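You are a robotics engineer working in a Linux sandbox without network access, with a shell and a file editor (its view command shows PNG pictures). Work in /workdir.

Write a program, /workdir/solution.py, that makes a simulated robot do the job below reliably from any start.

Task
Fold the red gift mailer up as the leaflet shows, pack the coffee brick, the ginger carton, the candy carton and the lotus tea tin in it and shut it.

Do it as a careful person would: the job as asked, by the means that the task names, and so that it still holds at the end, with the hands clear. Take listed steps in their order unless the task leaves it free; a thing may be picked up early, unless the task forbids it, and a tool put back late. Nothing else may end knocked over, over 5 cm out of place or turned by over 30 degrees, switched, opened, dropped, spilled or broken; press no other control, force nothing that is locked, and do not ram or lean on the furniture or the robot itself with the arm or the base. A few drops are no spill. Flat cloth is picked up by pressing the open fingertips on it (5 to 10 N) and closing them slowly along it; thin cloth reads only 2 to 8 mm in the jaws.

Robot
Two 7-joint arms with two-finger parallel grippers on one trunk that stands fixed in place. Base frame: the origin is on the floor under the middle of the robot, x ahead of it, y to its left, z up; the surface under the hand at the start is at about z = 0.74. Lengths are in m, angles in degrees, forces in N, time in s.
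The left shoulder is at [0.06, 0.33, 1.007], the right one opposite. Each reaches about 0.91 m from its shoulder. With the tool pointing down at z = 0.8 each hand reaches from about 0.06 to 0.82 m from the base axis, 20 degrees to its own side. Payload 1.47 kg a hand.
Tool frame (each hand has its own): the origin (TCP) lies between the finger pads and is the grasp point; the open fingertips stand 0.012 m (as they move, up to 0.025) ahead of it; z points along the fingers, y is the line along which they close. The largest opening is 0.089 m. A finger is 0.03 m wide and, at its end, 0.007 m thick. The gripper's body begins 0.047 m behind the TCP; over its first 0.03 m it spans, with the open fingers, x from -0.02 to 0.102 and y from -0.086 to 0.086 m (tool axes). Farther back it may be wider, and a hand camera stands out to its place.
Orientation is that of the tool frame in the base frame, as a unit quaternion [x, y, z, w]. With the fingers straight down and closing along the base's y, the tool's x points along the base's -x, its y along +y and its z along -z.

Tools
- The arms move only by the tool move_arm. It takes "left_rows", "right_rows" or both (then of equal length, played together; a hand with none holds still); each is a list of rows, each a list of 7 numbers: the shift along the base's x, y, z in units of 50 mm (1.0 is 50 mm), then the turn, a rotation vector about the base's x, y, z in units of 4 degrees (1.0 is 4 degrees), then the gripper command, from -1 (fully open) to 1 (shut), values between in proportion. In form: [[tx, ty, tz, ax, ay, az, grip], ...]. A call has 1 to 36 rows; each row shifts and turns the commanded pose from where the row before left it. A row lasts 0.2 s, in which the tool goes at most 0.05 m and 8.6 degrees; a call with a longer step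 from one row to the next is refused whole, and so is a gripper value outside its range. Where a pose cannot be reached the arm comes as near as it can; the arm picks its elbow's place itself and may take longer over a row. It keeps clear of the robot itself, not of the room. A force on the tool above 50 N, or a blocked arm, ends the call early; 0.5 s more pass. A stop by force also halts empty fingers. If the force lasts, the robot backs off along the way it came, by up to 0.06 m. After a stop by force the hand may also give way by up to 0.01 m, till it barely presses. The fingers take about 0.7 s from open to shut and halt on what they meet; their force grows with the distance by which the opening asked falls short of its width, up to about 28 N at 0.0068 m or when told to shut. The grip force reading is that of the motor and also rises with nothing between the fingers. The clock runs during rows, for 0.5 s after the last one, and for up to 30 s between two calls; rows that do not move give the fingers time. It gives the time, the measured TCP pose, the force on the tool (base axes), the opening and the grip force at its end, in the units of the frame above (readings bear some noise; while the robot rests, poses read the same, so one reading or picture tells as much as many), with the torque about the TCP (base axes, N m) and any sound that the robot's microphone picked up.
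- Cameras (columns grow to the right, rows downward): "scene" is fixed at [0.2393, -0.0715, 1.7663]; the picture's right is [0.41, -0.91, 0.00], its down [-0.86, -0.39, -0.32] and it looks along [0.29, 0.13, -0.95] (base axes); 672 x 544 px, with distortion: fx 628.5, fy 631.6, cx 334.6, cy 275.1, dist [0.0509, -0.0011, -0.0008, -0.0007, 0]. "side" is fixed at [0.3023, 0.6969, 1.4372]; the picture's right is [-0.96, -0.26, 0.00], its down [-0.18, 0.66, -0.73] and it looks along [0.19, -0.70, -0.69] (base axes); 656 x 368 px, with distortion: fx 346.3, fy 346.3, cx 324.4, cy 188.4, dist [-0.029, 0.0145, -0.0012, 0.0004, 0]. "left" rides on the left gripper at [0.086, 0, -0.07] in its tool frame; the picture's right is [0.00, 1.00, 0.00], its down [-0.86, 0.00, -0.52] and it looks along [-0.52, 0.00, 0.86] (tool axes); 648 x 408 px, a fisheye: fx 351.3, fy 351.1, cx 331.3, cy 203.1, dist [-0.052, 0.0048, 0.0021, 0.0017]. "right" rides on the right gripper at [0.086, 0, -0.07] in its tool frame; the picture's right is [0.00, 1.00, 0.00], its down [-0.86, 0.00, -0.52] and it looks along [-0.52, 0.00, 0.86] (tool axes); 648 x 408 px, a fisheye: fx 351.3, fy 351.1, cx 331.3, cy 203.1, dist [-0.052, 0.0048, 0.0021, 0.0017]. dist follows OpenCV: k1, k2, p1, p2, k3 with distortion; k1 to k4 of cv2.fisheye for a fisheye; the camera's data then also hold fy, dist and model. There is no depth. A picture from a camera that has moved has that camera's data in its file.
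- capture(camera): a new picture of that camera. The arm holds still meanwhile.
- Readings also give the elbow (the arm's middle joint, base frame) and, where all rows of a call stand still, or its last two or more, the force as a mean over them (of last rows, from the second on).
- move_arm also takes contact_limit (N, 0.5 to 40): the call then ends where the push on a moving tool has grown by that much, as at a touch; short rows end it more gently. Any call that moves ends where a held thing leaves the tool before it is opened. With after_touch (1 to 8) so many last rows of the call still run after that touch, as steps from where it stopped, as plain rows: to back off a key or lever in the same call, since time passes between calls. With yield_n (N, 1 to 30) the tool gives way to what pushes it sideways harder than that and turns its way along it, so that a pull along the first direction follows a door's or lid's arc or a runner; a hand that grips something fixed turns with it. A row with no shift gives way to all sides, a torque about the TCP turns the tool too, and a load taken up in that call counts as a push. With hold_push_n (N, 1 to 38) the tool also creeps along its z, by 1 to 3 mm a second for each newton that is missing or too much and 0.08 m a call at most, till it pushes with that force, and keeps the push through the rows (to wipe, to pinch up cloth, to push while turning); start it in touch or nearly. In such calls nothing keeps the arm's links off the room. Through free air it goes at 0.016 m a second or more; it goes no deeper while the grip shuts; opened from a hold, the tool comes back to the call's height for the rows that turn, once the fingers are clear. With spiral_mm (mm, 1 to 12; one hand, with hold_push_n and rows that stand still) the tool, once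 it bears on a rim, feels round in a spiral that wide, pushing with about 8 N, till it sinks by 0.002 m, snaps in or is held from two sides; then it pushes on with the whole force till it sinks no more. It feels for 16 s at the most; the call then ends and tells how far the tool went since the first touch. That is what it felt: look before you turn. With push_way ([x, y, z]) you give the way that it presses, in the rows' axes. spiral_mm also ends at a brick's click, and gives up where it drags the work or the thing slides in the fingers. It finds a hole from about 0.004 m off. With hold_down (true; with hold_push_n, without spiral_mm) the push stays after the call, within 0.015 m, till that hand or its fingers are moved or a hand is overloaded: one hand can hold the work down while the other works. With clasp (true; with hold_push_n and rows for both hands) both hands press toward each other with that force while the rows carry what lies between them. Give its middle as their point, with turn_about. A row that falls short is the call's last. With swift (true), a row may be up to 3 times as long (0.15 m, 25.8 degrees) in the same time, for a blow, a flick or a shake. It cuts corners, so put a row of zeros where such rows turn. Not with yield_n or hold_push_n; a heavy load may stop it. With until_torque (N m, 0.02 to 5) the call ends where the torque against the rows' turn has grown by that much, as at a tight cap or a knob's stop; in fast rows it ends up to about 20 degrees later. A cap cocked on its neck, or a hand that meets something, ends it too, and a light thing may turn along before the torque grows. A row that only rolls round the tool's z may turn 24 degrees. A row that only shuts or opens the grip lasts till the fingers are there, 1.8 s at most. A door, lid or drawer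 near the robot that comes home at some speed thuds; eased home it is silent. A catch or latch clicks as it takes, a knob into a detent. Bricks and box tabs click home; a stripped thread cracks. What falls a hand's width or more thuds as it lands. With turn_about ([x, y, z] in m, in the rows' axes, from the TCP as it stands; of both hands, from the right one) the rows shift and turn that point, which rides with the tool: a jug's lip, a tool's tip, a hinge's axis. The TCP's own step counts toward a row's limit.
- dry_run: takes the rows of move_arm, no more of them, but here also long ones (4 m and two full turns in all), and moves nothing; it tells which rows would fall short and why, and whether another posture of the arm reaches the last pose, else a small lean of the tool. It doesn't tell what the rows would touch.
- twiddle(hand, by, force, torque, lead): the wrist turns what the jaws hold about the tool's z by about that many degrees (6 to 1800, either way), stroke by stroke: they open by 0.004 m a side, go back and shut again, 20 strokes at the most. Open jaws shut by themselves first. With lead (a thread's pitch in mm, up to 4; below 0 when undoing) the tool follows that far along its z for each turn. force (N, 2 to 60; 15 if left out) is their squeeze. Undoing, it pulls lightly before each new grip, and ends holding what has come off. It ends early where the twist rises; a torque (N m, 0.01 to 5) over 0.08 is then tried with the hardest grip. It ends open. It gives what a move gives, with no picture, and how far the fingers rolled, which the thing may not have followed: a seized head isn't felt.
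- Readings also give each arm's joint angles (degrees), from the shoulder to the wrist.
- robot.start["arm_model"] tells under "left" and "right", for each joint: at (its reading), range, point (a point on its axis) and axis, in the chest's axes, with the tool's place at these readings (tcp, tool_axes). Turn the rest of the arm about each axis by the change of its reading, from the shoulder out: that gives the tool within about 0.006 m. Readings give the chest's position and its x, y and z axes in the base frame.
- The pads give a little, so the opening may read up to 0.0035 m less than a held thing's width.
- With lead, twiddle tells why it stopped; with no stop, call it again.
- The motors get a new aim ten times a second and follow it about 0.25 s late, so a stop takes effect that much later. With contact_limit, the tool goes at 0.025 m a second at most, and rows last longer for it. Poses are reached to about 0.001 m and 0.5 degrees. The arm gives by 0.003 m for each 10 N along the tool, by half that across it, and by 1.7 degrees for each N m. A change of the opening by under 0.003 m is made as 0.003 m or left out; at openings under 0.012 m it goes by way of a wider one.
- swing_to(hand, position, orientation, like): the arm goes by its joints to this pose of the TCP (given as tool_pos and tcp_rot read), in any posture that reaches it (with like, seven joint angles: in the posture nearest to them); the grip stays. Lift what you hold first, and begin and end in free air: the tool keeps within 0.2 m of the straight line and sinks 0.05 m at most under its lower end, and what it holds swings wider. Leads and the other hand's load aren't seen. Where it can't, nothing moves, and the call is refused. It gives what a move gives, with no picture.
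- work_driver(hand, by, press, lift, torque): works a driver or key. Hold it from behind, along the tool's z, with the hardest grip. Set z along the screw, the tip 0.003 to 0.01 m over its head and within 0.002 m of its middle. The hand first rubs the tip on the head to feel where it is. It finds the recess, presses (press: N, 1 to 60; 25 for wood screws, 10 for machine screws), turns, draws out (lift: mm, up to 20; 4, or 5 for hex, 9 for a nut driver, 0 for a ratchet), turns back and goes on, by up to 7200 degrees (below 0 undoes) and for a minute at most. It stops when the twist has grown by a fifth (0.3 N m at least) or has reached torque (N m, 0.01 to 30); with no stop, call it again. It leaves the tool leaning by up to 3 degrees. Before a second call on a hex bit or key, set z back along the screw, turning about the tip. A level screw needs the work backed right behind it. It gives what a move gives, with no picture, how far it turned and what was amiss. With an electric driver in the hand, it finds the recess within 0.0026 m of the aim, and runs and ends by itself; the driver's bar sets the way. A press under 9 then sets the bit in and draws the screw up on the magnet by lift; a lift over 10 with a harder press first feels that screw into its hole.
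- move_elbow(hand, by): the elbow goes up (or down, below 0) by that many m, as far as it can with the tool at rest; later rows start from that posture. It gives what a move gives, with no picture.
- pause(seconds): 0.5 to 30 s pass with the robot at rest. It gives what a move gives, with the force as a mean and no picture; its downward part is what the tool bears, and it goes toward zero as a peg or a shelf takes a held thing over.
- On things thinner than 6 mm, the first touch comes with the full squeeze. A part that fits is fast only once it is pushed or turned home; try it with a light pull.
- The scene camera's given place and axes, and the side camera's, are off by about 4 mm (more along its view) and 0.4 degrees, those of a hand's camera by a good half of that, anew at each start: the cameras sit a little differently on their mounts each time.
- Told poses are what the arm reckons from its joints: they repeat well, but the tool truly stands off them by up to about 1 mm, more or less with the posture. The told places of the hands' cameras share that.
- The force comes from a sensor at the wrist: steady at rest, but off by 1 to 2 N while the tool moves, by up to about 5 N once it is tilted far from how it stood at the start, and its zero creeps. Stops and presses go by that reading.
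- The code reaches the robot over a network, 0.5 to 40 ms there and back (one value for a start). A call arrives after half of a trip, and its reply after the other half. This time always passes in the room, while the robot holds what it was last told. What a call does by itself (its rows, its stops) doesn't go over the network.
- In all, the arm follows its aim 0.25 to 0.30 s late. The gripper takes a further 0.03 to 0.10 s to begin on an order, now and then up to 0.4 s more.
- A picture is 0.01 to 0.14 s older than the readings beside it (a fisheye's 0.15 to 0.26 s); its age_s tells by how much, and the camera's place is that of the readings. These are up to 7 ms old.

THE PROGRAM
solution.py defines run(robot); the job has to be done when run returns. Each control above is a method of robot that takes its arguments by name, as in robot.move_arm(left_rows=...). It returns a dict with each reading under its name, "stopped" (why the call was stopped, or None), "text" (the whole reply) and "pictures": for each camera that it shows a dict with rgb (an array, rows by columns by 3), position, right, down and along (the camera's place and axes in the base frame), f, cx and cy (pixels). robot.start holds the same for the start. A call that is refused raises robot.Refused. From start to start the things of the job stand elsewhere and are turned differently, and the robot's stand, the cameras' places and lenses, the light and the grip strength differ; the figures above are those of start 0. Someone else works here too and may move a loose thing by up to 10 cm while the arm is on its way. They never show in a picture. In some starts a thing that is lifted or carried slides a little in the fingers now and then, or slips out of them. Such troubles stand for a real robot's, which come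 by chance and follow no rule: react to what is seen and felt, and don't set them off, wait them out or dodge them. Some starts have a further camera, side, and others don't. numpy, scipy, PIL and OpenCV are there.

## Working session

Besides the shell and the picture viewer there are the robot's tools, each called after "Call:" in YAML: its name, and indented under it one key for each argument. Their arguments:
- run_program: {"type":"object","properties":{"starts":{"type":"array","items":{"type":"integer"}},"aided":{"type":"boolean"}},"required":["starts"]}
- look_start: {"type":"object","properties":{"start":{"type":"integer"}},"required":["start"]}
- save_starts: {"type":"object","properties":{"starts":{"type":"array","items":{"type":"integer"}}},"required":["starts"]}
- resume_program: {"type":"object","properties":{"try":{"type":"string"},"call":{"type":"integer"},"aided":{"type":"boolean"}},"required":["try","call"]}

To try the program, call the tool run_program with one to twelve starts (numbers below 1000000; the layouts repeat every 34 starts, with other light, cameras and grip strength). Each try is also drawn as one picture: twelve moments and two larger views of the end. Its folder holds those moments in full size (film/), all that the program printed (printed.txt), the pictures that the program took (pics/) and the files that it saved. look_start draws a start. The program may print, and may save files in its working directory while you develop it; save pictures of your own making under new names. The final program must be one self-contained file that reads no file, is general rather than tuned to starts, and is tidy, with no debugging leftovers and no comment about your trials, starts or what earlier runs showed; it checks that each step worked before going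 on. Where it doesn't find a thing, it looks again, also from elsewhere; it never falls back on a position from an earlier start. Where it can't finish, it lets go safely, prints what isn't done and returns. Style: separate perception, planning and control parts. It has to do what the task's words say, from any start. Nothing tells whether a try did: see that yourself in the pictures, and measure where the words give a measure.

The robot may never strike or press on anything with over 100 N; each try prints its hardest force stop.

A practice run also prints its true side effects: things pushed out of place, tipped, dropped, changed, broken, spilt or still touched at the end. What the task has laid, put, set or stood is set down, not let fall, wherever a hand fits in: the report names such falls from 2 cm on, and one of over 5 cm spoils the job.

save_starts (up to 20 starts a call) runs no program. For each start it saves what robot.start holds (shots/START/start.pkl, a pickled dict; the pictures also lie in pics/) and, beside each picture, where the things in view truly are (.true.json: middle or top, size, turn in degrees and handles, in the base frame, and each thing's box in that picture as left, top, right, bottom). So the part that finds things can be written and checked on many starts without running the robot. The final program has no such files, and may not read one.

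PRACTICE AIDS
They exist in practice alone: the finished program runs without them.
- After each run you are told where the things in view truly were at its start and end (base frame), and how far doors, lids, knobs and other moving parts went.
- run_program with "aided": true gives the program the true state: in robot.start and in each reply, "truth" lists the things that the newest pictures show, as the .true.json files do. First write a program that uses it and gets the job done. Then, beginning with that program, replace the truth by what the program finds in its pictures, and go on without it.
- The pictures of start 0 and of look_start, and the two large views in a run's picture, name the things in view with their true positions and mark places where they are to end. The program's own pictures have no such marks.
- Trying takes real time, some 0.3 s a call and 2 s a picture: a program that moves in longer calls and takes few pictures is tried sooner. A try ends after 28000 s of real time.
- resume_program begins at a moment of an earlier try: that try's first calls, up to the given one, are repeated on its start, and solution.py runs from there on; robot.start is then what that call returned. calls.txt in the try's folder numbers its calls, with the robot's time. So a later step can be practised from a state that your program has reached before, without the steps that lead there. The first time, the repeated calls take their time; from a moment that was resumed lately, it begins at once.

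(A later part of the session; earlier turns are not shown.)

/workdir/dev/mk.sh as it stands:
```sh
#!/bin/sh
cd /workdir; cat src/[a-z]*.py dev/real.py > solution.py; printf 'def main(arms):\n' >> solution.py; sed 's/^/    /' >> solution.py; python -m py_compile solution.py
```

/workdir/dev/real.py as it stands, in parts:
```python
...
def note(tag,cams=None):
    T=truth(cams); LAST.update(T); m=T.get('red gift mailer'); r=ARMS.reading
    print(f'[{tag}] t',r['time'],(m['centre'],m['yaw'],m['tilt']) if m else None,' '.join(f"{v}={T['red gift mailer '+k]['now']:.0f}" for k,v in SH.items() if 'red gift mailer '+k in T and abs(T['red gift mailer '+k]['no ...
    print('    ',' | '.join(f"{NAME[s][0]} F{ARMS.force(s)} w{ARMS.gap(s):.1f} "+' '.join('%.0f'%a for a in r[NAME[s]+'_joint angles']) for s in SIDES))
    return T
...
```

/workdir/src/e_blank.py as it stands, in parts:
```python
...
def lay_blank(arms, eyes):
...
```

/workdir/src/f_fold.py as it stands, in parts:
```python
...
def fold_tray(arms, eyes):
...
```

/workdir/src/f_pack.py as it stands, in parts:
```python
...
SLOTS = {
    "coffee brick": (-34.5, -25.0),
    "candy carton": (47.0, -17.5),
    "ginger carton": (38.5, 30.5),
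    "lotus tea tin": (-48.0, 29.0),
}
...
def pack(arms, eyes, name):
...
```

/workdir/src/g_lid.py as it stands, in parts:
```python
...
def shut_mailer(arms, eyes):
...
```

```bash
cd /workdir && cat src/a_geometry.py src/c_control.py
```

```text
"""Fold the red gift mailer, pack the four goods in it and shut it.

Lengths are in mm and angles in degrees; poses are 4 x 4 matrices in the base frame.
"""
import cv2
import numpy as np
from scipy import ndimage
from scipy.spatial.transform import Rotation

# ======================================================================================
# Geometry
# ======================================================================================

X, Y, Z = np.eye(3)
TABLE = 740.0
LEFT, RIGHT = -1, 1
SIDES = (LEFT, RIGHT)
NAME = {LEFT: "left", RIGHT: "right"}


class Trouble(Exception):
    """A step did not work."""


class Slipped(Trouble):
    """A thing left the fingers that carried it."""


def sin(angle):
    return np.sin(np.radians(angle))


def cos(angle):
    return np.cos(np.radians(angle))


def wrap(angle, period=360.0):
    return (angle + period / 2) % period - period / 2


def unit(vector):
    vector = np.asarray(vector, float)
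    return vector / np.linalg.norm(vector)


def shift(x=0.0, y=0.0, z=0.0):
    pose = np.eye(4)
    pose[:3, 3] = x, y, z
    return pose


def turn(axis, angle, through=(0, 0, 0)):
    pose = np.eye(4)
    pose[:3, :3] = cv2.Rodrigues(unit(axis) * np.radians(angle))[0]
    pose[:3, 3] = through - pose[:3, :3] @ through
    return pose


def inverse(pose):
    return np.linalg.inv(pose)


def apply(pose, points):
    return np.asarray(points, float) @ pose[:3, :3].T + pose[:3, 3]


def on_table(x, y, yaw):
    return shift(x, y, TABLE) @ turn(Z, yaw)


def yaw_of(pose):
    return np.degrees(np.arctan2(pose[1, 0], pose[0, 0]))


def rotation_between(start, end):
    return np.degrees(Rotation.from_matrix(end[:3, :3] @ start[:3, :3].T).as_rotvec())


def blend(start, end, share):
    pose = np.eye(4)
    pose[:3, :3] = Rotation.from_rotvec(np.radians(rotation_between(start, end)) * share).as_matrix() @ start[:3, :3]
    pose[:3, 3] = start[:3, 3] + share * (end[:3, 3] - start[:3, 3])
    return pose


def apart(first, second):
    """How far two poses are apart, a degree counting as 3 mm."""
    return np.linalg.norm(first[:3, 3] - second[:3, 3]) + 3 * np.linalg.norm(rotation_between(first, second))


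def steps(start, end, size):
    """Evenly spaced values after start up to end, at most size apart."""
    return np.linspace(start, end, int(np.ceil(abs(end - start) / size)) + 1)[1:]


# The mailer's frame lies on the table under the middle of its floor, with y toward the lid.
CARD = 2.7
MID = CARD / 2
WALL_Y, WALL_HEIGHT = 60.5, 59.1
EAR_X, EAR_LENGTH = 100.0, 56.5
SIDE_X, STRIP, INNER_HEIGHT = 103.3, 6.8, 57.3
LID_Y, TUCK_Y, WING_X = 119.6, 237.2, 91.8
CHAIN_END = SIDE_X + WALL_HEIGHT + STRIP + INNER_HEIGHT


def _panels():
    """Each panel's parent, a point on its crease, the crease's axis and its flat outline."""
    def band(x0, x1, y0, y1):
        return [(x0, y0), (x1, y0), (x1, y1), (x0, y1)]

    ear = [(100, 64), (154, 64), (156.5, 66), (156.5, 101), (131, 114.5), (100, 117)]
    wing = [(91.8, 122), (103, 124), (118, 137), (132, 156), (142, 172), (142, 212), (91.8, 230)]
    tuck = [(87, TUCK_Y), (87, 269), (82, 283), (67, 289.5)]
    top = SIDE_X + WALL_HEIGHT
    inner = [(top + STRIP, -57.5), (CHAIN_END, -54.5), (CHAIN_END, 54.5), (top + STRIP, 57.5)]
    panels = {
        "floor": (None, None, None, band(-SIDE_X, SIDE_X, -WALL_Y, WALL_Y)),
        "front": ("floor", (0, -WALL_Y), -X, band(-EAR_X, EAR_X, -119, -WALL_Y)),
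        "back": ("floor", (0, WALL_Y), X, band(-EAR_X, EAR_X, WALL_Y, LID_Y)),
        "lid": ("back", (0, LID_Y), X, band(-WING_X, WING_X, LID_Y, TUCK_Y)),
        "tuck": ("lid", (0, TUCK_Y), X, tuck + [(-x, y) for x, y in tuck[::-1]]),
    }
    for side in SIDES:
        for name, parent, x, outline in (
                ("outer", "floor", SIDE_X, band(SIDE_X, top, -61.5, 61.5)),
                ("strip", ("outer", side), top, band(top, top + STRIP, -57.5, 57.5)),
                ("inner", ("strip", side), top + STRIP, inner),
                ("front ear", "front", EAR_X, [(x, -y) for x, y in ear]),
                ("back ear", "back", EAR_X, ear),
                ("wing", "lid", WING_X, wing)):
            panels[name, side] = (parent, (side * x, 0), -side * Y, [(side * u, v) for u, v in outline])
    return panels


PANELS = _panels()


def folded(panel, angles):
    """Where a panel of the flat blank goes when the creases stand at these angles."""
    parent, point, axis, _ = PANELS[panel]
    if parent is None:
        return np.eye(4)
    return folded(parent, angles) @ turn(axis, angles.get(panel, 0.0), np.array([*point, MID]))


def tipped(box, height, angle):
    """The mailer lifted by its front crease, with the floor sloping up toward the back by an angle."""
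    return raised(box, height) @ turn(X, angle, np.array([0, -WALL_Y, MID]))


GOODS = {
    "coffee brick": (78.0, 48.0, 26.0),
    "ginger carton": (70.0, 44.0, 24.0),
    "candy carton": (74.0, 40.0, 22.0),
    "lotus tea tin": (50.0, 50.0, 26.0),
}

FULL_GAP = 88.8


def finger_reach(gap):
    """How far the fingertips stand ahead of the TCP at this opening."""
    return np.sqrt(55.0 ** 2 - (gap / 2 - 9) ** 2) - 29.65


def tool(point, along, camera, gap=0.0, offset=(0.0, 0.0)):
    """The tool pose whose fingers run along a direction, with the hand's camera toward another.

    The given point is where the fingertips' middle goes, or the spot at an offset from it.
    """
    z = unit(along)
    x = unit(np.asarray(camera, float) - z * np.dot(camera, z))
    pose = shift(*point)
    pose[:3, :3] = np.stack([x, np.cross(z, x), z], axis=1)
    return pose @ shift(-offset[0], -offset[1], -finger_reach(gap))


def leaning(toward_x=0.0, toward_y=0.0):
    """The fingers' direction for a hand whose body leans by these angles."""
    return -(turn(X, -toward_y) @ turn(Y, toward_x))[:3, 2]


def bearing(pose, side):
    """Where a hand's camera points: 0 toward the robot, 90 toward the other hand, 180 ahead."""
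    return wrap(np.degrees(np.arctan2(side * pose[1, 0], -pose[0, 0])) - 135) + 135


def moved_to(pose, point):
    return shift(*np.subtract(point, pose[:3, 3])) @ pose


def backed(pose, distance):
    return pose @ shift(z=-distance)


def raised(pose, height):
    return shift(z=height) @ pose


# ======================================================================================
# Control
# ======================================================================================

class Arms:
    """Moves the hands through tool poses and keeps track of what they were told."""

    def __init__(self, robot):
        self.robot = robot
        self.reading = robot.start
        self.aim = {side: self.pose(side) for side in SIDES}
        self.asked = {side: self.gap(side) if self.gap(side) > 11 else 0.0 for side in SIDES}

    def pose(self, side):
        pose = shift(*np.multiply(self.reading[NAME[side] + "_tool_pos"], 1000))
        pose[:3, :3] = Rotation.from_quat(self.reading[NAME[side] + "_tcp_rot"]).as_matrix()
        return pose

    def gap(self, side):
        return 1000 * self.reading[NAME[side] + "_grip_width"]

    def force(self, side):
        steady = self.reading.get(NAME[side] + "_mean force")
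        return np.array(self.reading[NAME[side] + "_wrist_force"] if steady is None else steady)

    def _row(self, side, move=(0, 0, 0), spin=(0, 0, 0)):
        grip = np.clip(1 - 2 * self.asked[side] / FULL_GAP, -1, 1)
        return [*(float(v) / 50 for v in move), *(float(v) / 4 for v in spin), float(grip)]

    def _play(self, rows, **options):
        self.reading = self.robot.move_arm(**{NAME[side] + "_rows": rows[side] for side in rows}, **options)
        return self.reading["stopped"]

    def _rows(self, paths, pace, spin_pace, settle):
        """Rows for all hands, and for each row the number of the waypoint that it leads to."""
        rows, leads = {side: [] for side in paths}, []
        for index in range(max(map(len, paths.values()))):
            legs, count = {}, 1
            for side, path in paths.items():
                goal = path[min(index, len(path) - 1)]
                goal, self.asked[side] = goal if isinstance(goal, tuple) else (goal, self.asked[side])
                legs[side] = goal[:3, 3] - self.aim[side][:3, 3], rotation_between(self.aim[side], goal)
                count = max(count, np.linalg.norm(legs[side][0]) / pace, np.linalg.norm(legs[side][1]) / spin_pace)
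                self.aim[side] = goal
            count = int(np.ceil(count - 1e-6))
            leads += [index] * count
            for side, (move, spin) in legs.items():
                rows[side] += [self._row(side, move / count, spin / count)] * count
        for side in rows:
            rows[side] += [self._row(side)] * settle
        return rows, leads + leads[-1:] * settle

    def move(self, paths, pace=45.0, spin_pace=8.4, settle=0, carrying=False):
        """Play the hands' paths together; a waypoint is a pose or a (pose, opening) pair."""
        for attempt in range(3):
            rows, leads = self._rows(paths, pace, spin_pace, settle)
            for first in range(0, len(leads), 36):
                stopped = self._play({side: rows[side][first:first + 36] for side in rows})
                if stopped:
                    break
            else:
                goals = {side: [self.aim[side]] for side in paths}
                try:
                    return self._check_arrival(paths, settle)
                except Trouble:
                    if attempt:
                        raise
                    paths = goals
                    continue
            self.aim.update({side: self.pose(side) for side in paths})
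            if "left the tool" not in stopped:
                raise Trouble("a move was stopped: " + stopped)
            if carrying:
                raise Slipped(stopped)
            paths = {side: self._rest_of(side, path) for side, path in paths.items()}
        raise Trouble("a move was stopped again and again")

    def _rest_of(self, side, path):
        places = [(goal[0] if isinstance(goal, tuple) else goal)[:3, 3] for goal in path]
        return path[int(np.argmin(np.linalg.norm(places - self.aim[side][:3, 3], axis=1))):]

    def _check_arrival(self, sides, settled=False):
        """Make sure that the hands got there; a free hand at rest also shows where its aim truly lies."""
        for side in sides:
            pose = self.pose(side)
            miss = np.linalg.norm(pose[:3, 3] - self.aim[side][:3, 3])
            twist = np.linalg.norm(rotation_between(pose, self.aim[side]))
            if miss > 4 + 0.8 * np.linalg.norm(self.force(side)) or twist > 4:
                self.aim[side] = pose
                raise Trouble(f"the {NAME[side]} hand fell short of a pose by {miss:.0f} mm and {twist:.0f} degrees")
            if settled and np.linalg.norm(self.force(side)) < 2.5:
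                self.aim[side] = blend(self.aim[side], pose, 0.5)

    def go(self, side, *path, **options):
        self.move({side: list(path)}, **options)

    def feel(self, side, goal, newtons):
        """Go straight toward a pose until the tool meets something; tells whether it did."""
        rows, _ = self._rows({side: [goal]}, 4.0, 8.4, 0)
        stopped = self._play(rows, contact_limit=newtons)
        if stopped:
            self.aim[side] = self.pose(side)
        return bool(stopped)

    def grip(self, gaps):
        """Open or shut the fingers where the hands stand."""
        self.asked.update(gaps)
        self._play({side: [self._row(side)] * 2 for side in gaps})

    def roll(self, side, angle):
        count = int(np.ceil(abs(angle) / 23))
        self._play({side: [self._row(side, spin=self.aim[side][:3, 2] * angle / count)] * count})
        self.aim[side] = self.aim[side] @ turn(Z, angle)

    def press(self, side, newtons, rows=8):
        """Bear down with the fingertips, and keep doing so while the other hand works."""
        self._play({side: [self._row(side)] * rows}, hold_push_n=newtons, push_way=[0.0, 0.0, -1.0], hold_down=True)
        self.aim[side] = self.pose(side)

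    def lift_off(self, side):
        """End a press by rising clear of it."""
        self._play({side: [self._row(side, move=25 * Z)] * 2 + [self._row(side)]})
        self.aim[side] = self.pose(side)

    def swing(self, side, pose):
        """Go to a pose through free air, into a posture with the elbow out and the wrist well bent."""
        joints = (110, -60, -85, 125, -50, 70, bearing(pose, side) - 130)
        self.reading = self.robot.swing_to(
            hand=NAME[side], position=(pose[:3, 3] / 1000).tolist(),
            orientation=Rotation.from_matrix(pose[:3, :3]).as_quat().tolist(), like=[float(a) for a in joints])
        self.aim[side] = pose
        self._check_arrival([side])

    def stand(self, poses):
        """Bring the hands to rest in free air, each in a good posture."""
        self.move({side: [pose] for side, pose in poses.items()})
        for side, pose in poses.items():
            self.swing(side, pose)

    def relax(self, side):
        """Take the strain out of an arm that bears on something."""
        self.go(side, shift(*(self.pose(side) - self.aim[side])[:3, 3]) @ self.aim[side], settle=1)

    def wait(self, seconds):
        self.reading = self.robot.pause(seconds=seconds)
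```

```bash
cd /workdir && sh dev/mk.sh <<'EOF'
lay_blank(arms,eyes)
fold_tray(arms,eyes)
for name in SLOTS: pack(arms,eyes,name)
shut_mailer(arms,eyes)
note('end',['side','scene'])
EOF
cat src/b_vision.py
```

```text
# ======================================================================================
# Perception
# ======================================================================================

CELL = 5.0
GRID = np.stack(np.meshgrid(np.arange(150, 1150, CELL), np.arange(-850, 850, CELL), [TABLE], indexing="ij"), -1)[:, :, 0]
LETTERING = cv2.getStructuringElement(cv2.MORPH_ELLIPSE, (9, 9))


def ramp(values, low, high):
    return np.clip((values - low) / (high - low), 0, 1).astype(np.float32)


class View:
    """One picture, with its colours taken relative to the table's wood."""

    def __init__(self, camera, picture, fingers=()):
        self.camera, self.lens = camera, picture
        self.told = shift(*np.multiply(picture["position"], 1000))
        self.told[:3, :3] = np.array([picture["right"], picture["down"], picture["along"]]).T
        self.pose = self.told
        rgb = cv2.GaussianBlur(picture["rgb"].astype(np.float32), (0, 0), 0.9) + 4
        log = np.log(rgb)
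        colour = np.dstack([log[..., 0] - log[..., 1], log[..., 2] - log[..., 1], log.mean(2)])
        wood = self._wood_colour(colour)
        warm, blue, light = np.moveaxis(colour - wood, 2, 0)
        unlike = np.hypot((warm + blue) / 0.09, (warm - blue + 0.25 * np.minimum(light, 0)) / 0.2)
        self.wood = cv2.morphologyEx(ramp(unlike, 1.5, 0.8) * ramp(light, -1.1, -0.7), cv2.MORPH_OPEN, LETTERING)
        self.red = ramp(warm, 0.3, 0.5) * ramp(warm + blue, 0.45, 0.65)
        self.redness = np.maximum(rgb[..., 0] - rgb[..., 1] * np.exp(wood[0]), 0).astype(np.float32)
        self.clear = np.ones_like(self.wood)
        for corners in fingers:
            cv2.fillConvexPoly(self.clear, cv2.convexHull(np.round(self.pixels(corners)).astype(np.int32)), 0)
        black = ramp(light, -1.0, -1.3) * ramp(warm, 0.08, -0.02) * ramp(blue, 0.05, 0.15)
        self.like = {
            "coffee brick": ramp(warm, -0.2, -0.1) * ramp(warm + blue, -0.25, -0.1) * ramp(light, 0.1, -0.2)
            * (1 - self.wood) * (1 - self.red) * (1 - black) * self.clear,
            "ginger carton": ramp(warm + blue, -0.15, -0.3) * ramp(warm, -0.25, -0.15),
            "candy carton": ramp(blue, 0.1, 0.18) * ramp(warm, -0.05, -0.12) * ramp(warm, -0.38, -0.28) * ramp(light, -0.3, 0.1),
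            "lotus tea tin": ramp(warm, -0.27, -0.38) * ramp(light, -1.8, -1.4),
        }

    def _wood_colour(self, colour):
        pixels = self.pixels(GRID[40:120, 60:-60].reshape(-1, 3))
        samples = np.stack([read(colour[..., channel], pixels) for channel in range(3)], 1)
        middle = np.array([0.18, -0.3, 4.9])
        for reach in (0.18, 0.1, 0.06):
            near = samples[(np.abs(samples - middle) < (reach, reach, 0.9)).all(1)]
            middle = np.median(near, 0) if len(near) > 40 else middle
        return middle

    def pixels(self, points, pose=None):
        local = apply(inverse(self.pose if pose is None else pose), points)
        k = self.lens["dist"]
        if self.lens["model"] == "fisheye":
            radius = np.maximum(np.hypot(local[..., 0], local[..., 1]), 1e-9)
            angle = np.arctan2(radius, local[..., 2])
            scale = angle * np.polyval([k[3], k[2], k[1], k[0], 1], np.minimum(angle, 1.5) ** 2) / radius
            u, v = local[..., 0] * scale, local[..., 1] * scale
        else:
            a, b = local[..., 0] / local[..., 2], local[..., 1] / local[..., 2]
            square = a * a + b * b
            scale = np.polyval([k[4], k[1], k[0], 1], square)
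            u = a * scale + 2 * k[2] * a * b + k[3] * (square + 2 * a * a)
            v = b * scale + k[2] * (square + 2 * b * b) + 2 * k[3] * a * b
        return np.stack([self.lens["f"] * u + self.lens["cx"], self.lens["fy"] * v + self.lens["cy"]], -1)

    def at(self, layer, points):
        return read(layer, self.pixels(points))


def read(layer, pixels):
    """A layer's values at these pixels; 0 outside the picture."""
    return ndimage.map_coordinates(layer, [pixels[..., 1], pixels[..., 0]], order=1, mode="constant")


def dotted(corners, spacing):
    """Points along a closed polygon, and the side's direction at each."""
    points, tangents = [], []
    for start, end in zip(corners, np.roll(corners, -1, 0)):
        count = max(1, round(np.linalg.norm(end - start) / spacing))
        points += [start + (end - start) * (index + 0.5) / count for index in range(count)]
        tangents += [unit(end - start)] * count
    return np.array(points), np.array(tangents)


class Face:
    """A flat face of a thing, as points along its rim and across it, in the frame of the part that bears it."""

    def __init__(self, part, corners, normal):
        corners = np.array(corners, float)
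        self.part, self.normal = part, np.array(normal, float)
        self.rim, tangents = dotted(corners, 6.0)
        self.outward = np.cross(tangents, self.normal)
        self.outward *= np.sign(np.sum(self.outward * (self.rim - corners.mean(0))))
        self.border = np.concatenate([np.linspace(a, b, 6, endpoint=False) for a, b in zip(corners, np.roll(corners, -1, 0))])
        spokes = dotted(corners, 25.0)[0] - corners.mean(0)
        self.spots = corners.mean(0) + np.concatenate([0.85 * spokes, 0.45 * spokes[::2]])


MAILER_FACES = [Face(panel, [(x, y, z) for x, y in outline], way * Z)
                for panel, (*_, outline) in PANELS.items() for z, way in ((0, -1), (CARD, 1))]


def faces_of(name):
    length, width, height = GOODS[name]
    if name == "lotus tea tin":
        plan = [(length / 2 * cos(a), length / 2 * sin(a)) for a in range(0, 360, 15)]
    else:
        plan = [(x * length / 2, y * width / 2) for x, y in ((1, 1), (-1, 1), (-1, -1), (1, -1))]
    sides = [Face(name, [(*a, 0), (*b, 0), (*b, height), (*a, height)], unit((b[1] - a[1], a[0] - b[0], 0)))
             for a, b in zip(plan, plan[1:] + plan[:1])]
    return sides + [Face(name, [(x, y, height) for x, y in plan], Z)]


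GOODS_FACES = {name: faces_of(name) for name in GOODS}


def mailer_parts(box, angles):
    parts = {}
    for panel, (parent, point, axis, _) in PANELS.items():
        angle = angles.get(panel, 0.0)
        base = parts.get(parent, box)
        parts[panel] = base @ turn(axis, angle, np.array([*point, MID])) if angle else base
    return parts


def outline_in(view, faces, parts):
    """The rim points that lie on a thing's outline in a picture: their parts, places, pixels and outward directions."""
    facing = [face for face in faces
              if apply(inverse(parts[face.part]), view.pose[:3, 3]) @ face.normal > face.rim[0] @ face.normal]
    covered = np.zeros(view.wood.shape, np.uint8)
    for face in facing:
        cv2.fillPoly(covered, [np.round(8 * view.pixels(apply(parts[face.part], face.border))).astype(np.int32)], 1, shift=3)
    names = [face.part for face in facing for _ in face.rim]
    local = np.concatenate([face.rim for face in facing])
    pixels, beyond, ahead = (
        view.pixels(np.concatenate([apply(parts[face.part], face.rim + nudge(face)) for face in facing]))
        for nudge in (lambda face: 0, lambda face: face.outward, lambda face: np.cross(face.normal, face.outward)))
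    normals = (ahead - pixels)[:, ::-1] * (1, -1)
    normals *= np.sign(np.sum(normals * (beyond - pixels), 1, keepdims=True)) / (np.linalg.norm(normals, axis=1, keepdims=True) + 1e-9)
    sideways = normals[:, ::-1] * (1, -1)
    keep = read(covered.astype(np.float32), pixels - 3 * normals) > 0.5
    for out, along in ((2, 0), (7, 0), (4, 3), (4, -3)):
        keep &= read(covered.astype(np.float32), pixels + out * normals + along * sideways) < 0.5
    return [name for name, kept in zip(names, keep) if kept], local[keep], pixels[keep], normals[keep]


def edge_offsets(view, level, inside, pixels, normals, reach):
    """How far along each normal the thing truly ends against the table; NaN where that isn't seen."""
    offsets = np.arange(-reach - 8, reach + 8.5, 0.5)
    lines = pixels[:, None] + offsets[:, None] * normals[:, None]
    profile = read(level, lines)
    fall = -ndimage.gaussian_filter1d(profile, 1.5, axis=1, order=1)
    within, without = np.roll(read(inside, lines), 6, 1), np.roll(read(view.wood, lines), -12, 1)
    crest = fall == ndimage.maximum_filter1d(fall, 3, axis=1)
    merit = fall * crest * (within > 0.5) * (without > 0.5) * (np.abs(offsets) <= reach) / (1 + (offsets / reach) ** 2)
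    best, rows = merit.argmax(1).clip(1, len(offsets) - 2), np.arange(len(pixels))
    before, peak, after = (fall[rows, best + step] for step in (-1, 0, 1))
    found = (merit[rows, best] > 0) & (peak > 0.05 * profile[rows, (best - 6).clip(0)])
    return np.where(found, offsets[best] + 0.25 * (after - before) / np.maximum(2 * peak - before - after, 1e-9), np.nan)


def mounted(view, error):
    """A camera's pose when it sits off its told place by a shift and a turn."""
    pose = shift(*error[:3])
    pose[:3, :3] = cv2.Rodrigues(np.radians(error[3:]))[0]
    return view.told @ pose


class Fit:
    """Adjusts the figures that place a thing until its outline lies on the edges in the pictures.

    With mounts, the cameras' errors are found along with them.
    """

    def __init__(self, views, faces, layers, place, guess, spread, reaches=(14, 8, 4, 3), mounts=None):
        self.views, self.place, self.count = views, place, len(guess)
        self.cameras = list(mounts or ())
        prior = np.concatenate([guess] + [np.zeros(6) for _ in self.cameras])
        spread = np.concatenate([spread] + [MOUNT_SPREAD[camera] for camera in self.cameras])
        figures = np.concatenate([guess] + [mounts[camera] for camera in self.cameras])
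        for reach in reaches:
            self._match(figures, faces, layers, reach)
            figures = self._solve(figures, prior, spread, max(0.7, reach / 5))
        misses = np.abs(self._misses(figures))
        self.values, self.mounts = figures[:self.count], self._mounts(figures)
        self.support = int(np.sum(misses < 1.5))
        self.share = self.support / max(1, len(misses))

    def _mounts(self, figures):
        return dict(zip(self.cameras, figures[self.count:].reshape(-1, 6)))

    def _match(self, figures, faces, layers, reach):
        parts, mounts, self.matches = self.place(figures[:self.count]), self._mounts(figures), []
        for view in self.views:
            if mounts:
                view.pose = mounted(view, mounts[view.camera])
            names, local, pixels, normals = outline_in(view, faces, parts)
            offsets = edge_offsets(view, *layers(view), pixels, normals, reach)
            seen = np.isfinite(offsets)
            index = np.array([list(parts).index(name) for name in names], int)
            self.matches.append((view, index[seen], local[seen], (pixels + offsets[:, None] * normals)[seen], normals[seen]))

    def _misses(self, figures):
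        poses, mounts, misses = np.array(list(self.place(figures[:self.count]).values())), self._mounts(figures), []
        for view, index, local, targets, normals in self.matches:
            points = np.einsum("nij,nj->ni", poses[index, :3, :3], local) + poses[index, :3, 3]
            pixels = view.pixels(points, mounted(view, mounts[view.camera]) if mounts else None)
            misses.append(np.sum((pixels - targets) * normals, 1))
        return np.concatenate(misses)

    def _solve(self, figures, prior, spread, scale):
        misses = self._misses(figures)
        slopes = np.stack([(self._misses(figures + 0.01 * step) - misses) / 0.01 for step in np.eye(len(figures))], 1)
        change = np.zeros(len(figures))
        for loosening in (4, 3, 2, 1, 1, 1):
            weights = EDGE_WEIGHT / (1 + ((misses + slopes @ change) / (scale * loosening)) ** 2) ** 2
            stiffness = slopes.T @ (slopes * weights[:, None]) + np.diag(spread ** -2.0)
            change = -np.linalg.solve(stiffness, slopes.T @ (weights * misses) + (figures - prior) / spread ** 2)
        self.doubt = np.sqrt(np.diag(np.linalg.inv(stiffness)))
        return figures + change


EDGE_WEIGHT = 0.25
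MOUNT_SPREAD = {"left": [2.5] * 3 + [0.25] * 3, "right": [2.5] * 3 + [0.25] * 3, "scene": [4, 4, 8] + [0.4] * 3}


def red_layers(view):
    return view.redness, view.red


def cover(views, layer, points):
    """How well points lie on what a layer marks rather than on bare table, summed over the last axis but one."""
    return sum(view.at(layer(view) - view.wood, points).sum(-1) for view in views)


def best_place(views, layer, spots, places):
    """Of the places (x, y, yaw) on the table, the one at which a thing's spots are best covered."""
    places = np.asarray(places, float)
    c, s = cos(places[:, 2:]), sin(places[:, 2:])
    points = np.stack([places[:, :1] + c * spots[:, 0] - s * spots[:, 1], places[:, 1:2] + s * spots[:, 0] + c * spots[:, 1],
                       np.broadcast_to(TABLE + spots[:, 2], (len(places), len(spots)))], -1)
    return places[np.argmax(cover(views, layer, points))]


def around(place, reach, step, swing, swing_step):
    shifts, turns = np.arange(-reach, reach + 1e-6, step), np.arange(-swing, swing + 1e-6, swing_step)
    return np.stack(np.meshgrid(shifts, shifts, turns), -1).reshape(-1, 3) + place


def mailer_spots(angles):
    parts = mailer_parts(np.eye(4), angles)
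    return np.concatenate([apply(parts[face.part], face.spots) for face in MAILER_FACES[1::2]])


def search_blank(views):
    """Roughly where the flat blank lies, wherever that is."""
    votes = sum(view.at(view.red - view.wood, GRID) for view in views)
    middle = GRID[np.unravel_index(np.argmax(ndimage.gaussian_filter(np.clip(votes, -1, 1), 70 / CELL)), votes.shape)]
    places = [around((*(middle + apply(turn(Z, yaw), (0, -50, 0)))[:2], yaw), 40, 20, 0, 1) for yaw in range(-180, 180, 8)]
    spots = mailer_spots({})[::2]
    place = best_place(views, lambda view: view.red, spots, np.concatenate(places))
    return best_place(views, lambda view: view.red, spots, around(place, 16, 4, 6, 2))


def finger_hulls(pose, gap):
    """Corner points of boxes round a hand's fingers and their linkage."""
    tip = finger_reach(gap)
    boxes = [((gap / 2 - 1.5, gap / 2 + 14), (tip - 45, tip + 2)), ((5, gap / 2 + 34), (-45, tip - 36))]
    return [apply(pose, [(x, side * y, z) for x in (-17, 17) for y in ys for z in np.linspace(*zs, 4)])
            for side in SIDES for ys, zs in boxes]


def cells_of(points):
    return (np.asarray(points)[..., :2] - GRID[0, 0, :2]) / CELL


def largest(mask):
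    labels, count = ndimage.label(mask)
    return labels == 1 + np.argmax(np.bincount(labels.ravel(), minlength=2)[1:]) if count else mask


class Table:
    """The table top and the leaflet that stands on it, as distances from their borders."""

    def __init__(self, views, box):
        bare = np.sum([view.at(view.wood, GRID) for view in views], 0) > 0.7
        under = np.zeros(bare.shape, np.uint8)
        for face in MAILER_FACES:
            cv2.fillPoly(under, [np.round(cells_of(apply(box, face.border))[:, ::-1]).astype(np.int32)], 1)
        under = ndimage.binary_dilation(under, iterations=3)
        bare = ndimage.binary_opening(bare, iterations=2)
        bare &= largest(bare | under)
        top = np.zeros(bare.shape, np.uint8)
        cv2.fillConvexPoly(top, cv2.convexHull(np.argwhere(bare)[:, ::-1].astype(np.int32)), 1)
        self.inland = ndimage.distance_transform_edt(np.pad(top, 1))[1:-1, 1:-1] * CELL
        self.leaflet = largest(ndimage.binary_opening((self.inland > 10) & ~bare & ~under, iterations=3))
        self.room = ndimage.distance_transform_edt(~self.leaflet) * CELL

    def from_edge(self, points):
        return read(self.inland, cells_of(points)[..., ::-1])

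    def from_leaflet(self, points):
        return read(self.room, cells_of(points)[..., ::-1])


def search_goods(views, name, allowed):
    """Roughly where one of the goods lies, among the allowed cells."""
    def layer(view):
        return view.like[name]

    votes = sum(view.at(layer(view) - 0.5 * view.wood, GRID + 0.7 * GOODS[name][2] * Z) for view in views)
    votes = ndimage.gaussian_filter(votes * allowed, 12 / CELL)
    middle = GRID[np.unravel_index(np.argmax(votes), votes.shape)]
    spots = np.concatenate([face.spots for face in GOODS_FACES[name]])
    places = around((*middle[:2], 0), 30, 3, 0 if name == "lotus tea tin" else 84, 12)
    return best_place(views, lambda view: layer(view) + 0.5 * (1 - view.wood) * view.clear, spots, places)


def fit_goods(views, name, guess):
    return Fit(views, GOODS_FACES[name], lambda view: (1 - view.wood, (1 - view.wood) * view.clear * (1 - view.red)),
               lambda figures: {name: on_table(*figures)}, guess, [10, 10, 0.1 if name == "lotus tea tin" else 20], (8, 5, 3))


def silhouette_match(views, faces, parts):
    """How much red, less bare table, the faces cover in the pictures."""
    points = np.concatenate([apply(parts[face.part], face.border) for face in faces])
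    cuts = np.cumsum([len(face.border) for face in faces])[:-1]
    total = 0.0
    for view in views:
        evidence = (view.red - view.wood)[::3, ::3]
        covered = np.zeros(evidence.shape, np.uint8)
        for polygon in np.split(np.round(view.pixels(points) * 8 / 3).astype(np.int32), cuts):
            cv2.fillPoly(covered, [polygon], 1, shift=3)
        total += np.sum(evidence * covered)
    return total


def climb(views, place, guess, spread):
    """The figures, sought one at a time around a guess, with which the mailer's silhouette fits best."""
    def merit(figures):
        return silhouette_match(views, MAILER_FACES[1::2], place(figures)) - 3 * np.sum(((figures - guess) / spread) ** 2)

    figures = np.array(guess, float)
    for size in (0.7, 0.35, 0.2):
        for step in np.diag(spread) * size:
            figures = max((figures + count * step for count in range(-3, 4)), key=merit)
    return figures


class Mailer:
    """Where the mailer stands and how its creases are bent."""

    def __init__(self, box, angles=()):
        self.box, self.angles = box, dict(angles)

    def figures(self):
        return np.array([*self.box[:2, 3], yaw_of(self.box)])

    def parts(self):
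        return mailer_parts(self.box, self.angles)


def fit_mailer(views, mailer, loose, mounts=None):
    """The mailer as the pictures show it; loose tells by how much which creases may be off."""
    def state(figures):
        return Mailer(on_table(*figures[:3]), {**mailer.angles, **dict(zip(loose, figures[3:]))})

    def place(figures):
        return state(figures).parts()

    guess = np.array([*mailer.figures(), *(mailer.angles.get(panel, 0.0) for panel in loose)])
    spread = np.array([12.0, 12.0, 4.0, *loose.values()])
    fit = Fit(views, MAILER_FACES, red_layers, place, climb(views, place, guess, spread), spread, mounts=mounts)
    return state(fit.values), fit


class Eyes:
    """Takes pictures, and keeps what is known of the cameras, the table and the things on it."""

    def __init__(self, robot, arms):
        self.robot, self.arms = robot, arms
        self.mounts = {camera: np.zeros(6) for camera in MOUNT_SPREAD}
        self.mailer, self.table, self.goods = None, None, {}

    def look(self, *sides, scene=False):
        views = [View(NAME[side], self._picture(NAME[side]), finger_hulls(self.arms.pose(side), self.arms.gap(side)))
                 for side in sides] + ([View("scene", self._picture("scene"))] if scene else [])
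        for view in views:
            view.pose = mounted(view, self.mounts[view.camera])
        return views

    def _picture(self, camera):
        return self.robot.capture(camera=camera)["pictures"][camera]

    def read_table(self, views):
        """Find the flat blank, the table, the leaflet and the goods; the blank also tells the cameras' errors."""
        mailer, fit = fit_mailer(views, Mailer(on_table(*search_blank(views))), {}, self.mounts)
        report("blank", mailer, fit)
        if fit.support < 400:
            raise Trouble("the blank was not found")
        self.mailer, self.mounts = mailer, fit.mounts
        close = [view for view in views if view.camera != "scene"]
        self.table = self.table or Table(close, mailer.box)
        for name in GOODS:
            self.find_goods(name, close)

    def find_mailer(self, views, loose=(), expected=None):
        """Bring the mailer's state up to date, looking farther around if it isn't where it was."""
        mailer = Mailer(self.mailer.box, {**self.mailer.angles, **(expected or {})})
        spots = mailer_spots(mailer.angles)[::2]
        for reach in (0, 120):
            place = best_place(views, lambda view: view.red, spots, around(mailer.figures(), reach, 15, reach / 3, 8))
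            found, fit = fit_mailer(views, Mailer(on_table(*place), mailer.angles), dict(loose))
            report("mailer", found, fit, loose)
            if fit.support > 60 and fit.share > 0.6:
                self.mailer = found
                return found
        raise Trouble("the mailer was not found")

    def find_slope(self, views, box, height, held):
        """How steeply the blank hangs from its front wall."""
        def place(figures):
            slope, back, x, y, z, yaw, roll = figures
            floor = tipped(box @ shift(x, y, z) @ turn(Z, yaw) @ turn(Y, roll), height, slope)
            return mailer_parts(floor, {"front": held + slope, "back": back})

        guess, spread = np.array([-15.0, 0, 0, 0, 0, 0, 0]), np.array([8.0, 1, 2, 2, 2, 1, 1])
        fit = Fit(views, MAILER_FACES, red_layers, place, climb(views, place, guess, spread), spread)
        print("   see slope", fit.values, fit.support, fit.share, LAST.get("red gift mailer", {}).get("tilt"))
        return fit.values[0]

    def find_goods(self, name, views, near=None):
        """Bring the place of one of the goods up to date; tells whether it was seen."""
        allowed = (self.table.inland > 10) & (self.table.room > 10)
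        if near is not None:
            allowed &= np.linalg.norm(GRID - near[:3, 3], axis=2) < 150
        fit = fit_goods(views, name, search_goods(views, name, allowed))
        place = on_table(*fit.values)
        likeness = max(view.at(view.like[name], apply(place, GOODS_FACES[name][-1].spots)).mean() for view in views)
        report(name, place, fit, likeness)
        if fit.support < 12 or fit.share < 0.55 or likeness < 0.3:
            return False
        self.goods[name] = place
        return True
```

```bash
cd /workdir && cat src/d_goods.py src/e_blank.py
```

```text
# ======================================================================================
# Planning: moving the goods
# ======================================================================================

SHOULDER = {side: np.array([60.0, -side * 330.0, 1007.0]) for side in SIDES}
GRIP_HEIGHT = 12.0
HOVER = 75.0
LEAFLET_LEAN = 0.35


def side_of(place):
    return LEFT if place[1, 3] > 0 else RIGHT


def stretch(pose, side):
    """The distance from the shoulder to the wrist."""
    return np.linalg.norm(apply(pose, (0, 0, -247)) - SHOULDER[side])


def hand_points(pose, gap):
    """Points on the outside of a hand: fingers, linkage, camera and body."""
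    tip = finger_reach(gap)
    blocks = ((-15, 15, gap / 2, gap / 2 + 13, tip - 38, tip), (-14, 14, 0, gap / 2 + 45, -72, tip - 50),
              (70, 103, 0, 16, -97, -63), (-55, 45, 0, 45, -220, -80))
    return apply(pose, [(x, side * y, z) for x0, x1, y0, y1, z0, z1 in blocks
                        for x in np.linspace(x0, x1, 3) for y in (y0, y1) for z in (z0, z1) for side in SIDES])


def distance_to(points, place, size):
    """How far the nearest of the points is from a block that stands at a place."""
    local = np.abs(apply(inverse(place), points) - (0, 0, size[2] / 2)) - np.divide(size, 2)
    return np.linalg.norm(np.maximum(local, 0), axis=-1).min()


def leaflet_clearance(table, points):
    return np.min(table.from_leaflet(points) + LEAFLET_LEAN * (points[:, 2] - TABLE))


class Grip:
    """A way to hold one of the goods: the closing direction and the hand's lean in the thing's own frame."""

    def __init__(self, name, direction, lean):
        self.name, self.direction, self.lean = name, direction, lean
        self.width = GOODS[name][1 if direction % 180 else 0]
        self.opening = min(FULL_GAP, self.width + 24)
        self.pose = turn(Z, direction) @ tool((0, 0, GRIP_HEIGHT + max(0, lean - 20) / 8), leaning(0, lean), -Y, self.width)

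    def margin(self, eyes, place, side):
        """The room that the hand has to spare at a place, below 0 if it can't go there."""
        pose = place @ self.pose
        if not -10 <= bearing(pose, side) < 230:
            return -np.inf
        points = hand_points(pose, self.opening)
        rooms = [distance_to(points, eyes.goods[name], GOODS[name]) - 4 for name in eyes.goods if name != self.name]
        return min(*rooms, leaflet_clearance(eyes.table, points) - 15, 700 - stretch(pose, side), 15)


def any_grips(name):
    directions = range(0, 360, 30 if name == "lotus tea tin" else 90)
    return [Grip(name, direction, lean) for direction in directions for lean in (0, -12, 12, -25, 25, 40)]


def packing_grips(name):
    if name == "candy carton":
        return [Grip(name, direction, 0) for direction in (90, 270)]
    return [Grip(name, direction, -12) for direction in range(0, 360, 30 if name == "lotus tea tin" else 180)]


def best_grip(eyes, grips, side):
    """The grip with most room, narrow and upright if possible; None if none fits."""
    place = eyes.goods[grips[0].name]
    margins = {grip: grip.margin(eyes, place, side) for grip in grips}
    return max((grip for grip in grips if margins[grip] >= 0), default=None,
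               key=lambda grip: margins[grip] - 0.2 * (grip.width + abs(grip.lean))
               - 0.02 * abs(bearing(place @ grip.pose, side) - 60))


def halfway(start, goal, side):
    """The pose midway between two others, with the wrist turning the way that its joint allows."""
    twist = turn(Z, -side * (bearing(goal, side) - bearing(start, side)) / 2)
    return blend(moved_to(twist @ start, start[:3, 3]), moved_to(inverse(twist) @ goal, goal[:3, 3]), 0.5)


def take(arms, eyes, grips, side):
    """Look at one of the goods from above and grip it; None if none of these grips fits."""
    name = grips[0].name
    for _ in range(8):
        grip = best_grip(eyes, grips, side)
        if grip is None:
            return None
        hover = raised(eyes.goods[name] @ grip.pose, HOVER)
        arms.go(side, (halfway(arms.aim[side], hover, side), grip.opening), hover, settle=1)
        if not eyes.find_goods(name, eyes.look(side), eyes.goods[name]):
            seek_goods(arms, eyes, name, side)
            continue
        place = min((eyes.goods[name] @ turn(Z, angle) for angle in (0, 180)), key=lambda place: apart(place @ grip.pose, hover))
        eyes.goods[name], pose = place, place @ grip.pose
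        if apart(raised(pose, HOVER), hover) > 25 or grip.margin(eyes, place, side) < -3:
            continue
        arms.go(side, (raised(pose, 24), grip.opening), pace=25, settle=1)
        if not arms.feel(side, pose, 4):
            arms.grip({side: grip.width - 6})
            note("gripped " + name, [NAME[side]])
            if abs(arms.gap(side) - grip.width + 1) < 3:
                return grip
            arms.grip({side: grip.opening})
        arms.go(side, raised(pose, HOVER))
    raise Trouble(f"the {name} could not be gripped")


def seek_goods(arms, eyes, name, side):
    """Look for one of the goods from several places above where it was."""
    last = eyes.goods[name]
    x, y = min(last[0, 3], 620), last[1, 3]
    views = []
    for ahead, direction in ((-40, -X), (0, side * Y - X), (0, side * Y)):
        stand = tool((x + ahead, y, TABLE + 260), -Z, direction, FULL_GAP)
        arms.go(side, (halfway(arms.aim[side], stand, side), FULL_GAP), stand, settle=1)
        views += eyes.look(side)
        if eyes.find_goods(name, views, last) or eyes.find_goods(name, views):
            return
    raise Trouble(f"the {name} was not found")


def carry(arms, eyes, grip, side, *path):
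    """Take one of the goods along a path; if it slips out on the way, find it and tell so."""
    try:
        arms.go(side, *path, pace=30, settle=1, carrying=True)
        if abs(arms.gap(side) - grip.width + 1) < 3:
            return True
    except Slipped:
        pass
    eyes.goods[grip.name] = on_table(*arms.aim[side][:2, 3], 0)
    arms.grip({side: grip.width + 6})
    arms.go(side, raised(arms.aim[side], 90))
    seek_goods(arms, eyes, grip.name, side)
    return False


def set_down(arms, side, pose, opening):
    """Lower what a hand holds until it stands, and let go of it."""
    arms.feel(side, raised(pose, -6), 3)
    print("set down at", apply(inverse(pose), arms.pose(side)[:3, 3]), arms.force(side))
    arms.grip({side: opening})
    arms.go(side, raised(pose, 28), pace=15)
    arms.go(side, raised(pose, HOVER + 15))


def free_spots(eyes, name, side, taken):
    """Places for one of the goods that are clear of the taken ground and the other things, the handiest first."""
    good = (ndimage.distance_transform_edt(~taken) * CELL > 58) & (eyes.table.inland > 50) & (eyes.table.room > 80)
    good &= (np.linalg.norm((GRID - SHOULDER[side])[..., :2], axis=2) < 660) & (GRID[..., 0] > 300) & (side * GRID[..., 1] < 0)
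    for other, place in eyes.goods.items():
        good &= (np.linalg.norm(GRID - place[:3, 3], axis=2) > 115) | (other == name)
    spots = GRID[good]
    effort = np.linalg.norm(spots - eyes.goods[name][:3, 3], axis=1) + 0.5 * np.linalg.norm(spots - (480, -side * 300, TABLE), axis=1)
    return spots[np.argsort(effort)]


def park(arms, eyes, name, taken):
    """Move one of the goods to free ground, lying as it will in the mailer; tells whether a grip fitted."""
    side = side_of(eyes.goods[name])
    grip = take(arms, eyes, any_grips(name), side)
    if grip is None:
        return False
    start = eyes.goods[name]
    yaws = [90 - grip.direction] if name == "lotus tea tin" else [-90, 90]
    places = (on_table(*spot[:2], yaw) for spot in free_spots(eyes, name, side, taken) for yaw in yaws + [yaws[0] + 180])
    goal = next((place for place in places if grip.margin(eyes, place, side) > 8
                 and any(later.margin(eyes, place, side) > 8 for later in packing_grips(name))), start)
    way = np.linspace(start[:3, 3], goal[:3, 3], 30)
    crosses = any(distance_to(way, eyes.goods[other], GOODS[other]) < 75 for other in eyes.goods if other != name)
    height = 42 if crosses else 12
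    here, there = raised(start @ grip.pose, height), raised(goal @ grip.pose, height)
    if carry(arms, eyes, grip, side, here, halfway(here, there, side), there, raised(goal @ grip.pose, 8)):
        set_down(arms, side, goal @ grip.pose, grip.opening)
        eyes.goods[name] = goal
    return True


# ======================================================================================
# Planning: making room and laying the blank straight
# ======================================================================================

FACING = on_table(0, 0, -90)
PIVOT = np.array([0.0, 45.0, 0.0])
TURNING_RADIUS = 253.0
TRAY = on_table(500, 0, -90)


def overview(side):
    return FACING @ tool((side * 260, 420, 370), leaning(0, 10), -Y, FULL_GAP)


def survey(arms, eyes):
    """Look over the whole table with both hands from three heights."""
    arms.move({side: [(overview(side), FULL_GAP)] for side in SIDES}, settle=1)
    views = eyes.look(*SIDES, scene=True)
    for stand in (lambda side: tool((side * 240, 520, 300), leaning(side * 28), -side * X, FULL_GAP),
                  lambda side: tool((side * 170, 480, 240), -Z, (side * 0.35, -0.94, 0), FULL_GAP)):
        arms.move({side: [FACING @ stand(side)] for side in SIDES}, settle=1)
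        views += eyes.look(*SIDES)
    eyes.read_table(views)


def working_place(table):
    """Where the blank lies straight before the robot, on the table and free to turn past the leaflet."""
    edge = GRID[np.argmax(table.from_edge(GRID[:, 0] * (1, 0, 1)) > 0), 0, 0]
    x = max(edge + 135, 420)
    while table.from_leaflet(apply(on_table(x, 0, -90), PIVOT[None]))[0] < TURNING_RADIUS + 15:
        x -= CELL
    return on_table(x, 0, -90)


def next_stroke(box, goal):
    """Where one stroke takes the blank: first to the goal's turning point, then round it."""
    pivot = apply(goal, PIVOT)
    angle = wrap(yaw_of(goal) - yaw_of(box))
    angle *= 1 / np.ceil(abs(angle) / 62 + 1e-9) if np.linalg.norm(apply(box, PIVOT) - pivot) < 35 else 0
    return on_table(*pivot[:2], yaw_of(box) + angle) @ shift(*-PIVOT)


def between(box, goal, share):
    return blend(box @ shift(*PIVOT), goal @ shift(*PIVOT), share) @ shift(*-PIVOT)


def ground_needed(box, goal):
    """The cells that the blank sweeps on its way to the goal, and those where the hands work low."""
    ground = np.zeros(GRID.shape[:2], np.uint8)

    def cover_with(corners):
        cv2.fillPoly(ground, [np.round(cells_of(corners)[:, ::-1]).astype(np.int32)], 1)

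    while apart(box, goal) > 1:
        stroke = next_stroke(box, goal)
        for share in np.linspace(0, 1, 12):
            for face in MAILER_FACES[::2]:
                cover_with(apply(between(box, stroke, share), face.border))
        box = stroke
    for frame, half, near, far in ((goal, 245, -120, 290), (TRAY, 245, -120, 125), (TRAY, 360, -50, 15)):
        cover_with(apply(frame, [(-half, near, 0), (half, near, 0), (half, far, 0), (-half, far, 0)]))
    return ground > 0


def in_the_way(eyes, name, ground):
    cells = GRID[ground]
    return distance_to(cells, eyes.goods[name], GOODS[name]) < 12


def clear_ground(arms, eyes, ground):
    """Park the goods that lie on ground which is needed."""
    for _ in range(3):
        for name in GOODS:
            if name in eyes.goods and in_the_way(eyes, name, ground):
                side = side_of(eyes.goods[name])
                park(arms, eyes, name, ground)
                arms.go(side, raised(arms.aim[side], 60))
    if any(in_the_way(eyes, name, ground) for name in eyes.goods):
        raise Trouble("the goods could not be moved out of the way")


def slide_blank(arms, eyes, goal):
    """Press two fingertips on the blank and draw it one stroke toward the goal."""
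    def fingers(places, z):
        middle = yaw_of(between(box, stroke, 0.5))
        return {side: [(on_table(*apply(place, PIVOT)[:2], yaw_of(place) - middle - 90)
                        @ tool((side * 125, 0, z), leaning(side * 8), (-side * 0.5, -0.87, 0)), 0) for place in places]
                for side in SIDES}

    box = eyes.mailer.box
    stroke = next_stroke(box, goal)
    arms.move(fingers([box], 170), settle=1)
    box = eyes.find_mailer(eyes.look(*SIDES, scene=True)).box
    if apart(box, goal) < 16:
        return True
    stroke = next_stroke(box, goal)
    arms.move(fingers([box], 12))
    arms.move(fingers([box], CARD - 1.5), pace=6, settle=1)
    note("pressing", ["scene"])
    arms.move(fingers([between(box, stroke, share) for share in steps(0, 1.1, 0.1)], CARD - 1.5), pace=14, spin_pace=5, settle=1)
    note("drawn", ["scene"])
    arms.move(fingers([between(box, stroke, 1.1)], 40))
    eyes.mailer = Mailer(stroke)
    return False


def lay_blank(arms, eyes):
    for side in sorted(SIDES, key=lambda side: side * arms.pose(side)[1, 3], reverse=True):
        arms.swing(side, overview(side))
    survey(arms, eyes)
    goal = working_place(eyes.table)
    print("goal", goal[:2, 3])
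    clear_ground(arms, eyes, ground_needed(eyes.mailer.box, goal))
    if not any(slide_blank(arms, eyes, goal) for _ in range(16)):
        raise Trouble("the blank could not be laid straight")
    survey(arms, eyes)
```

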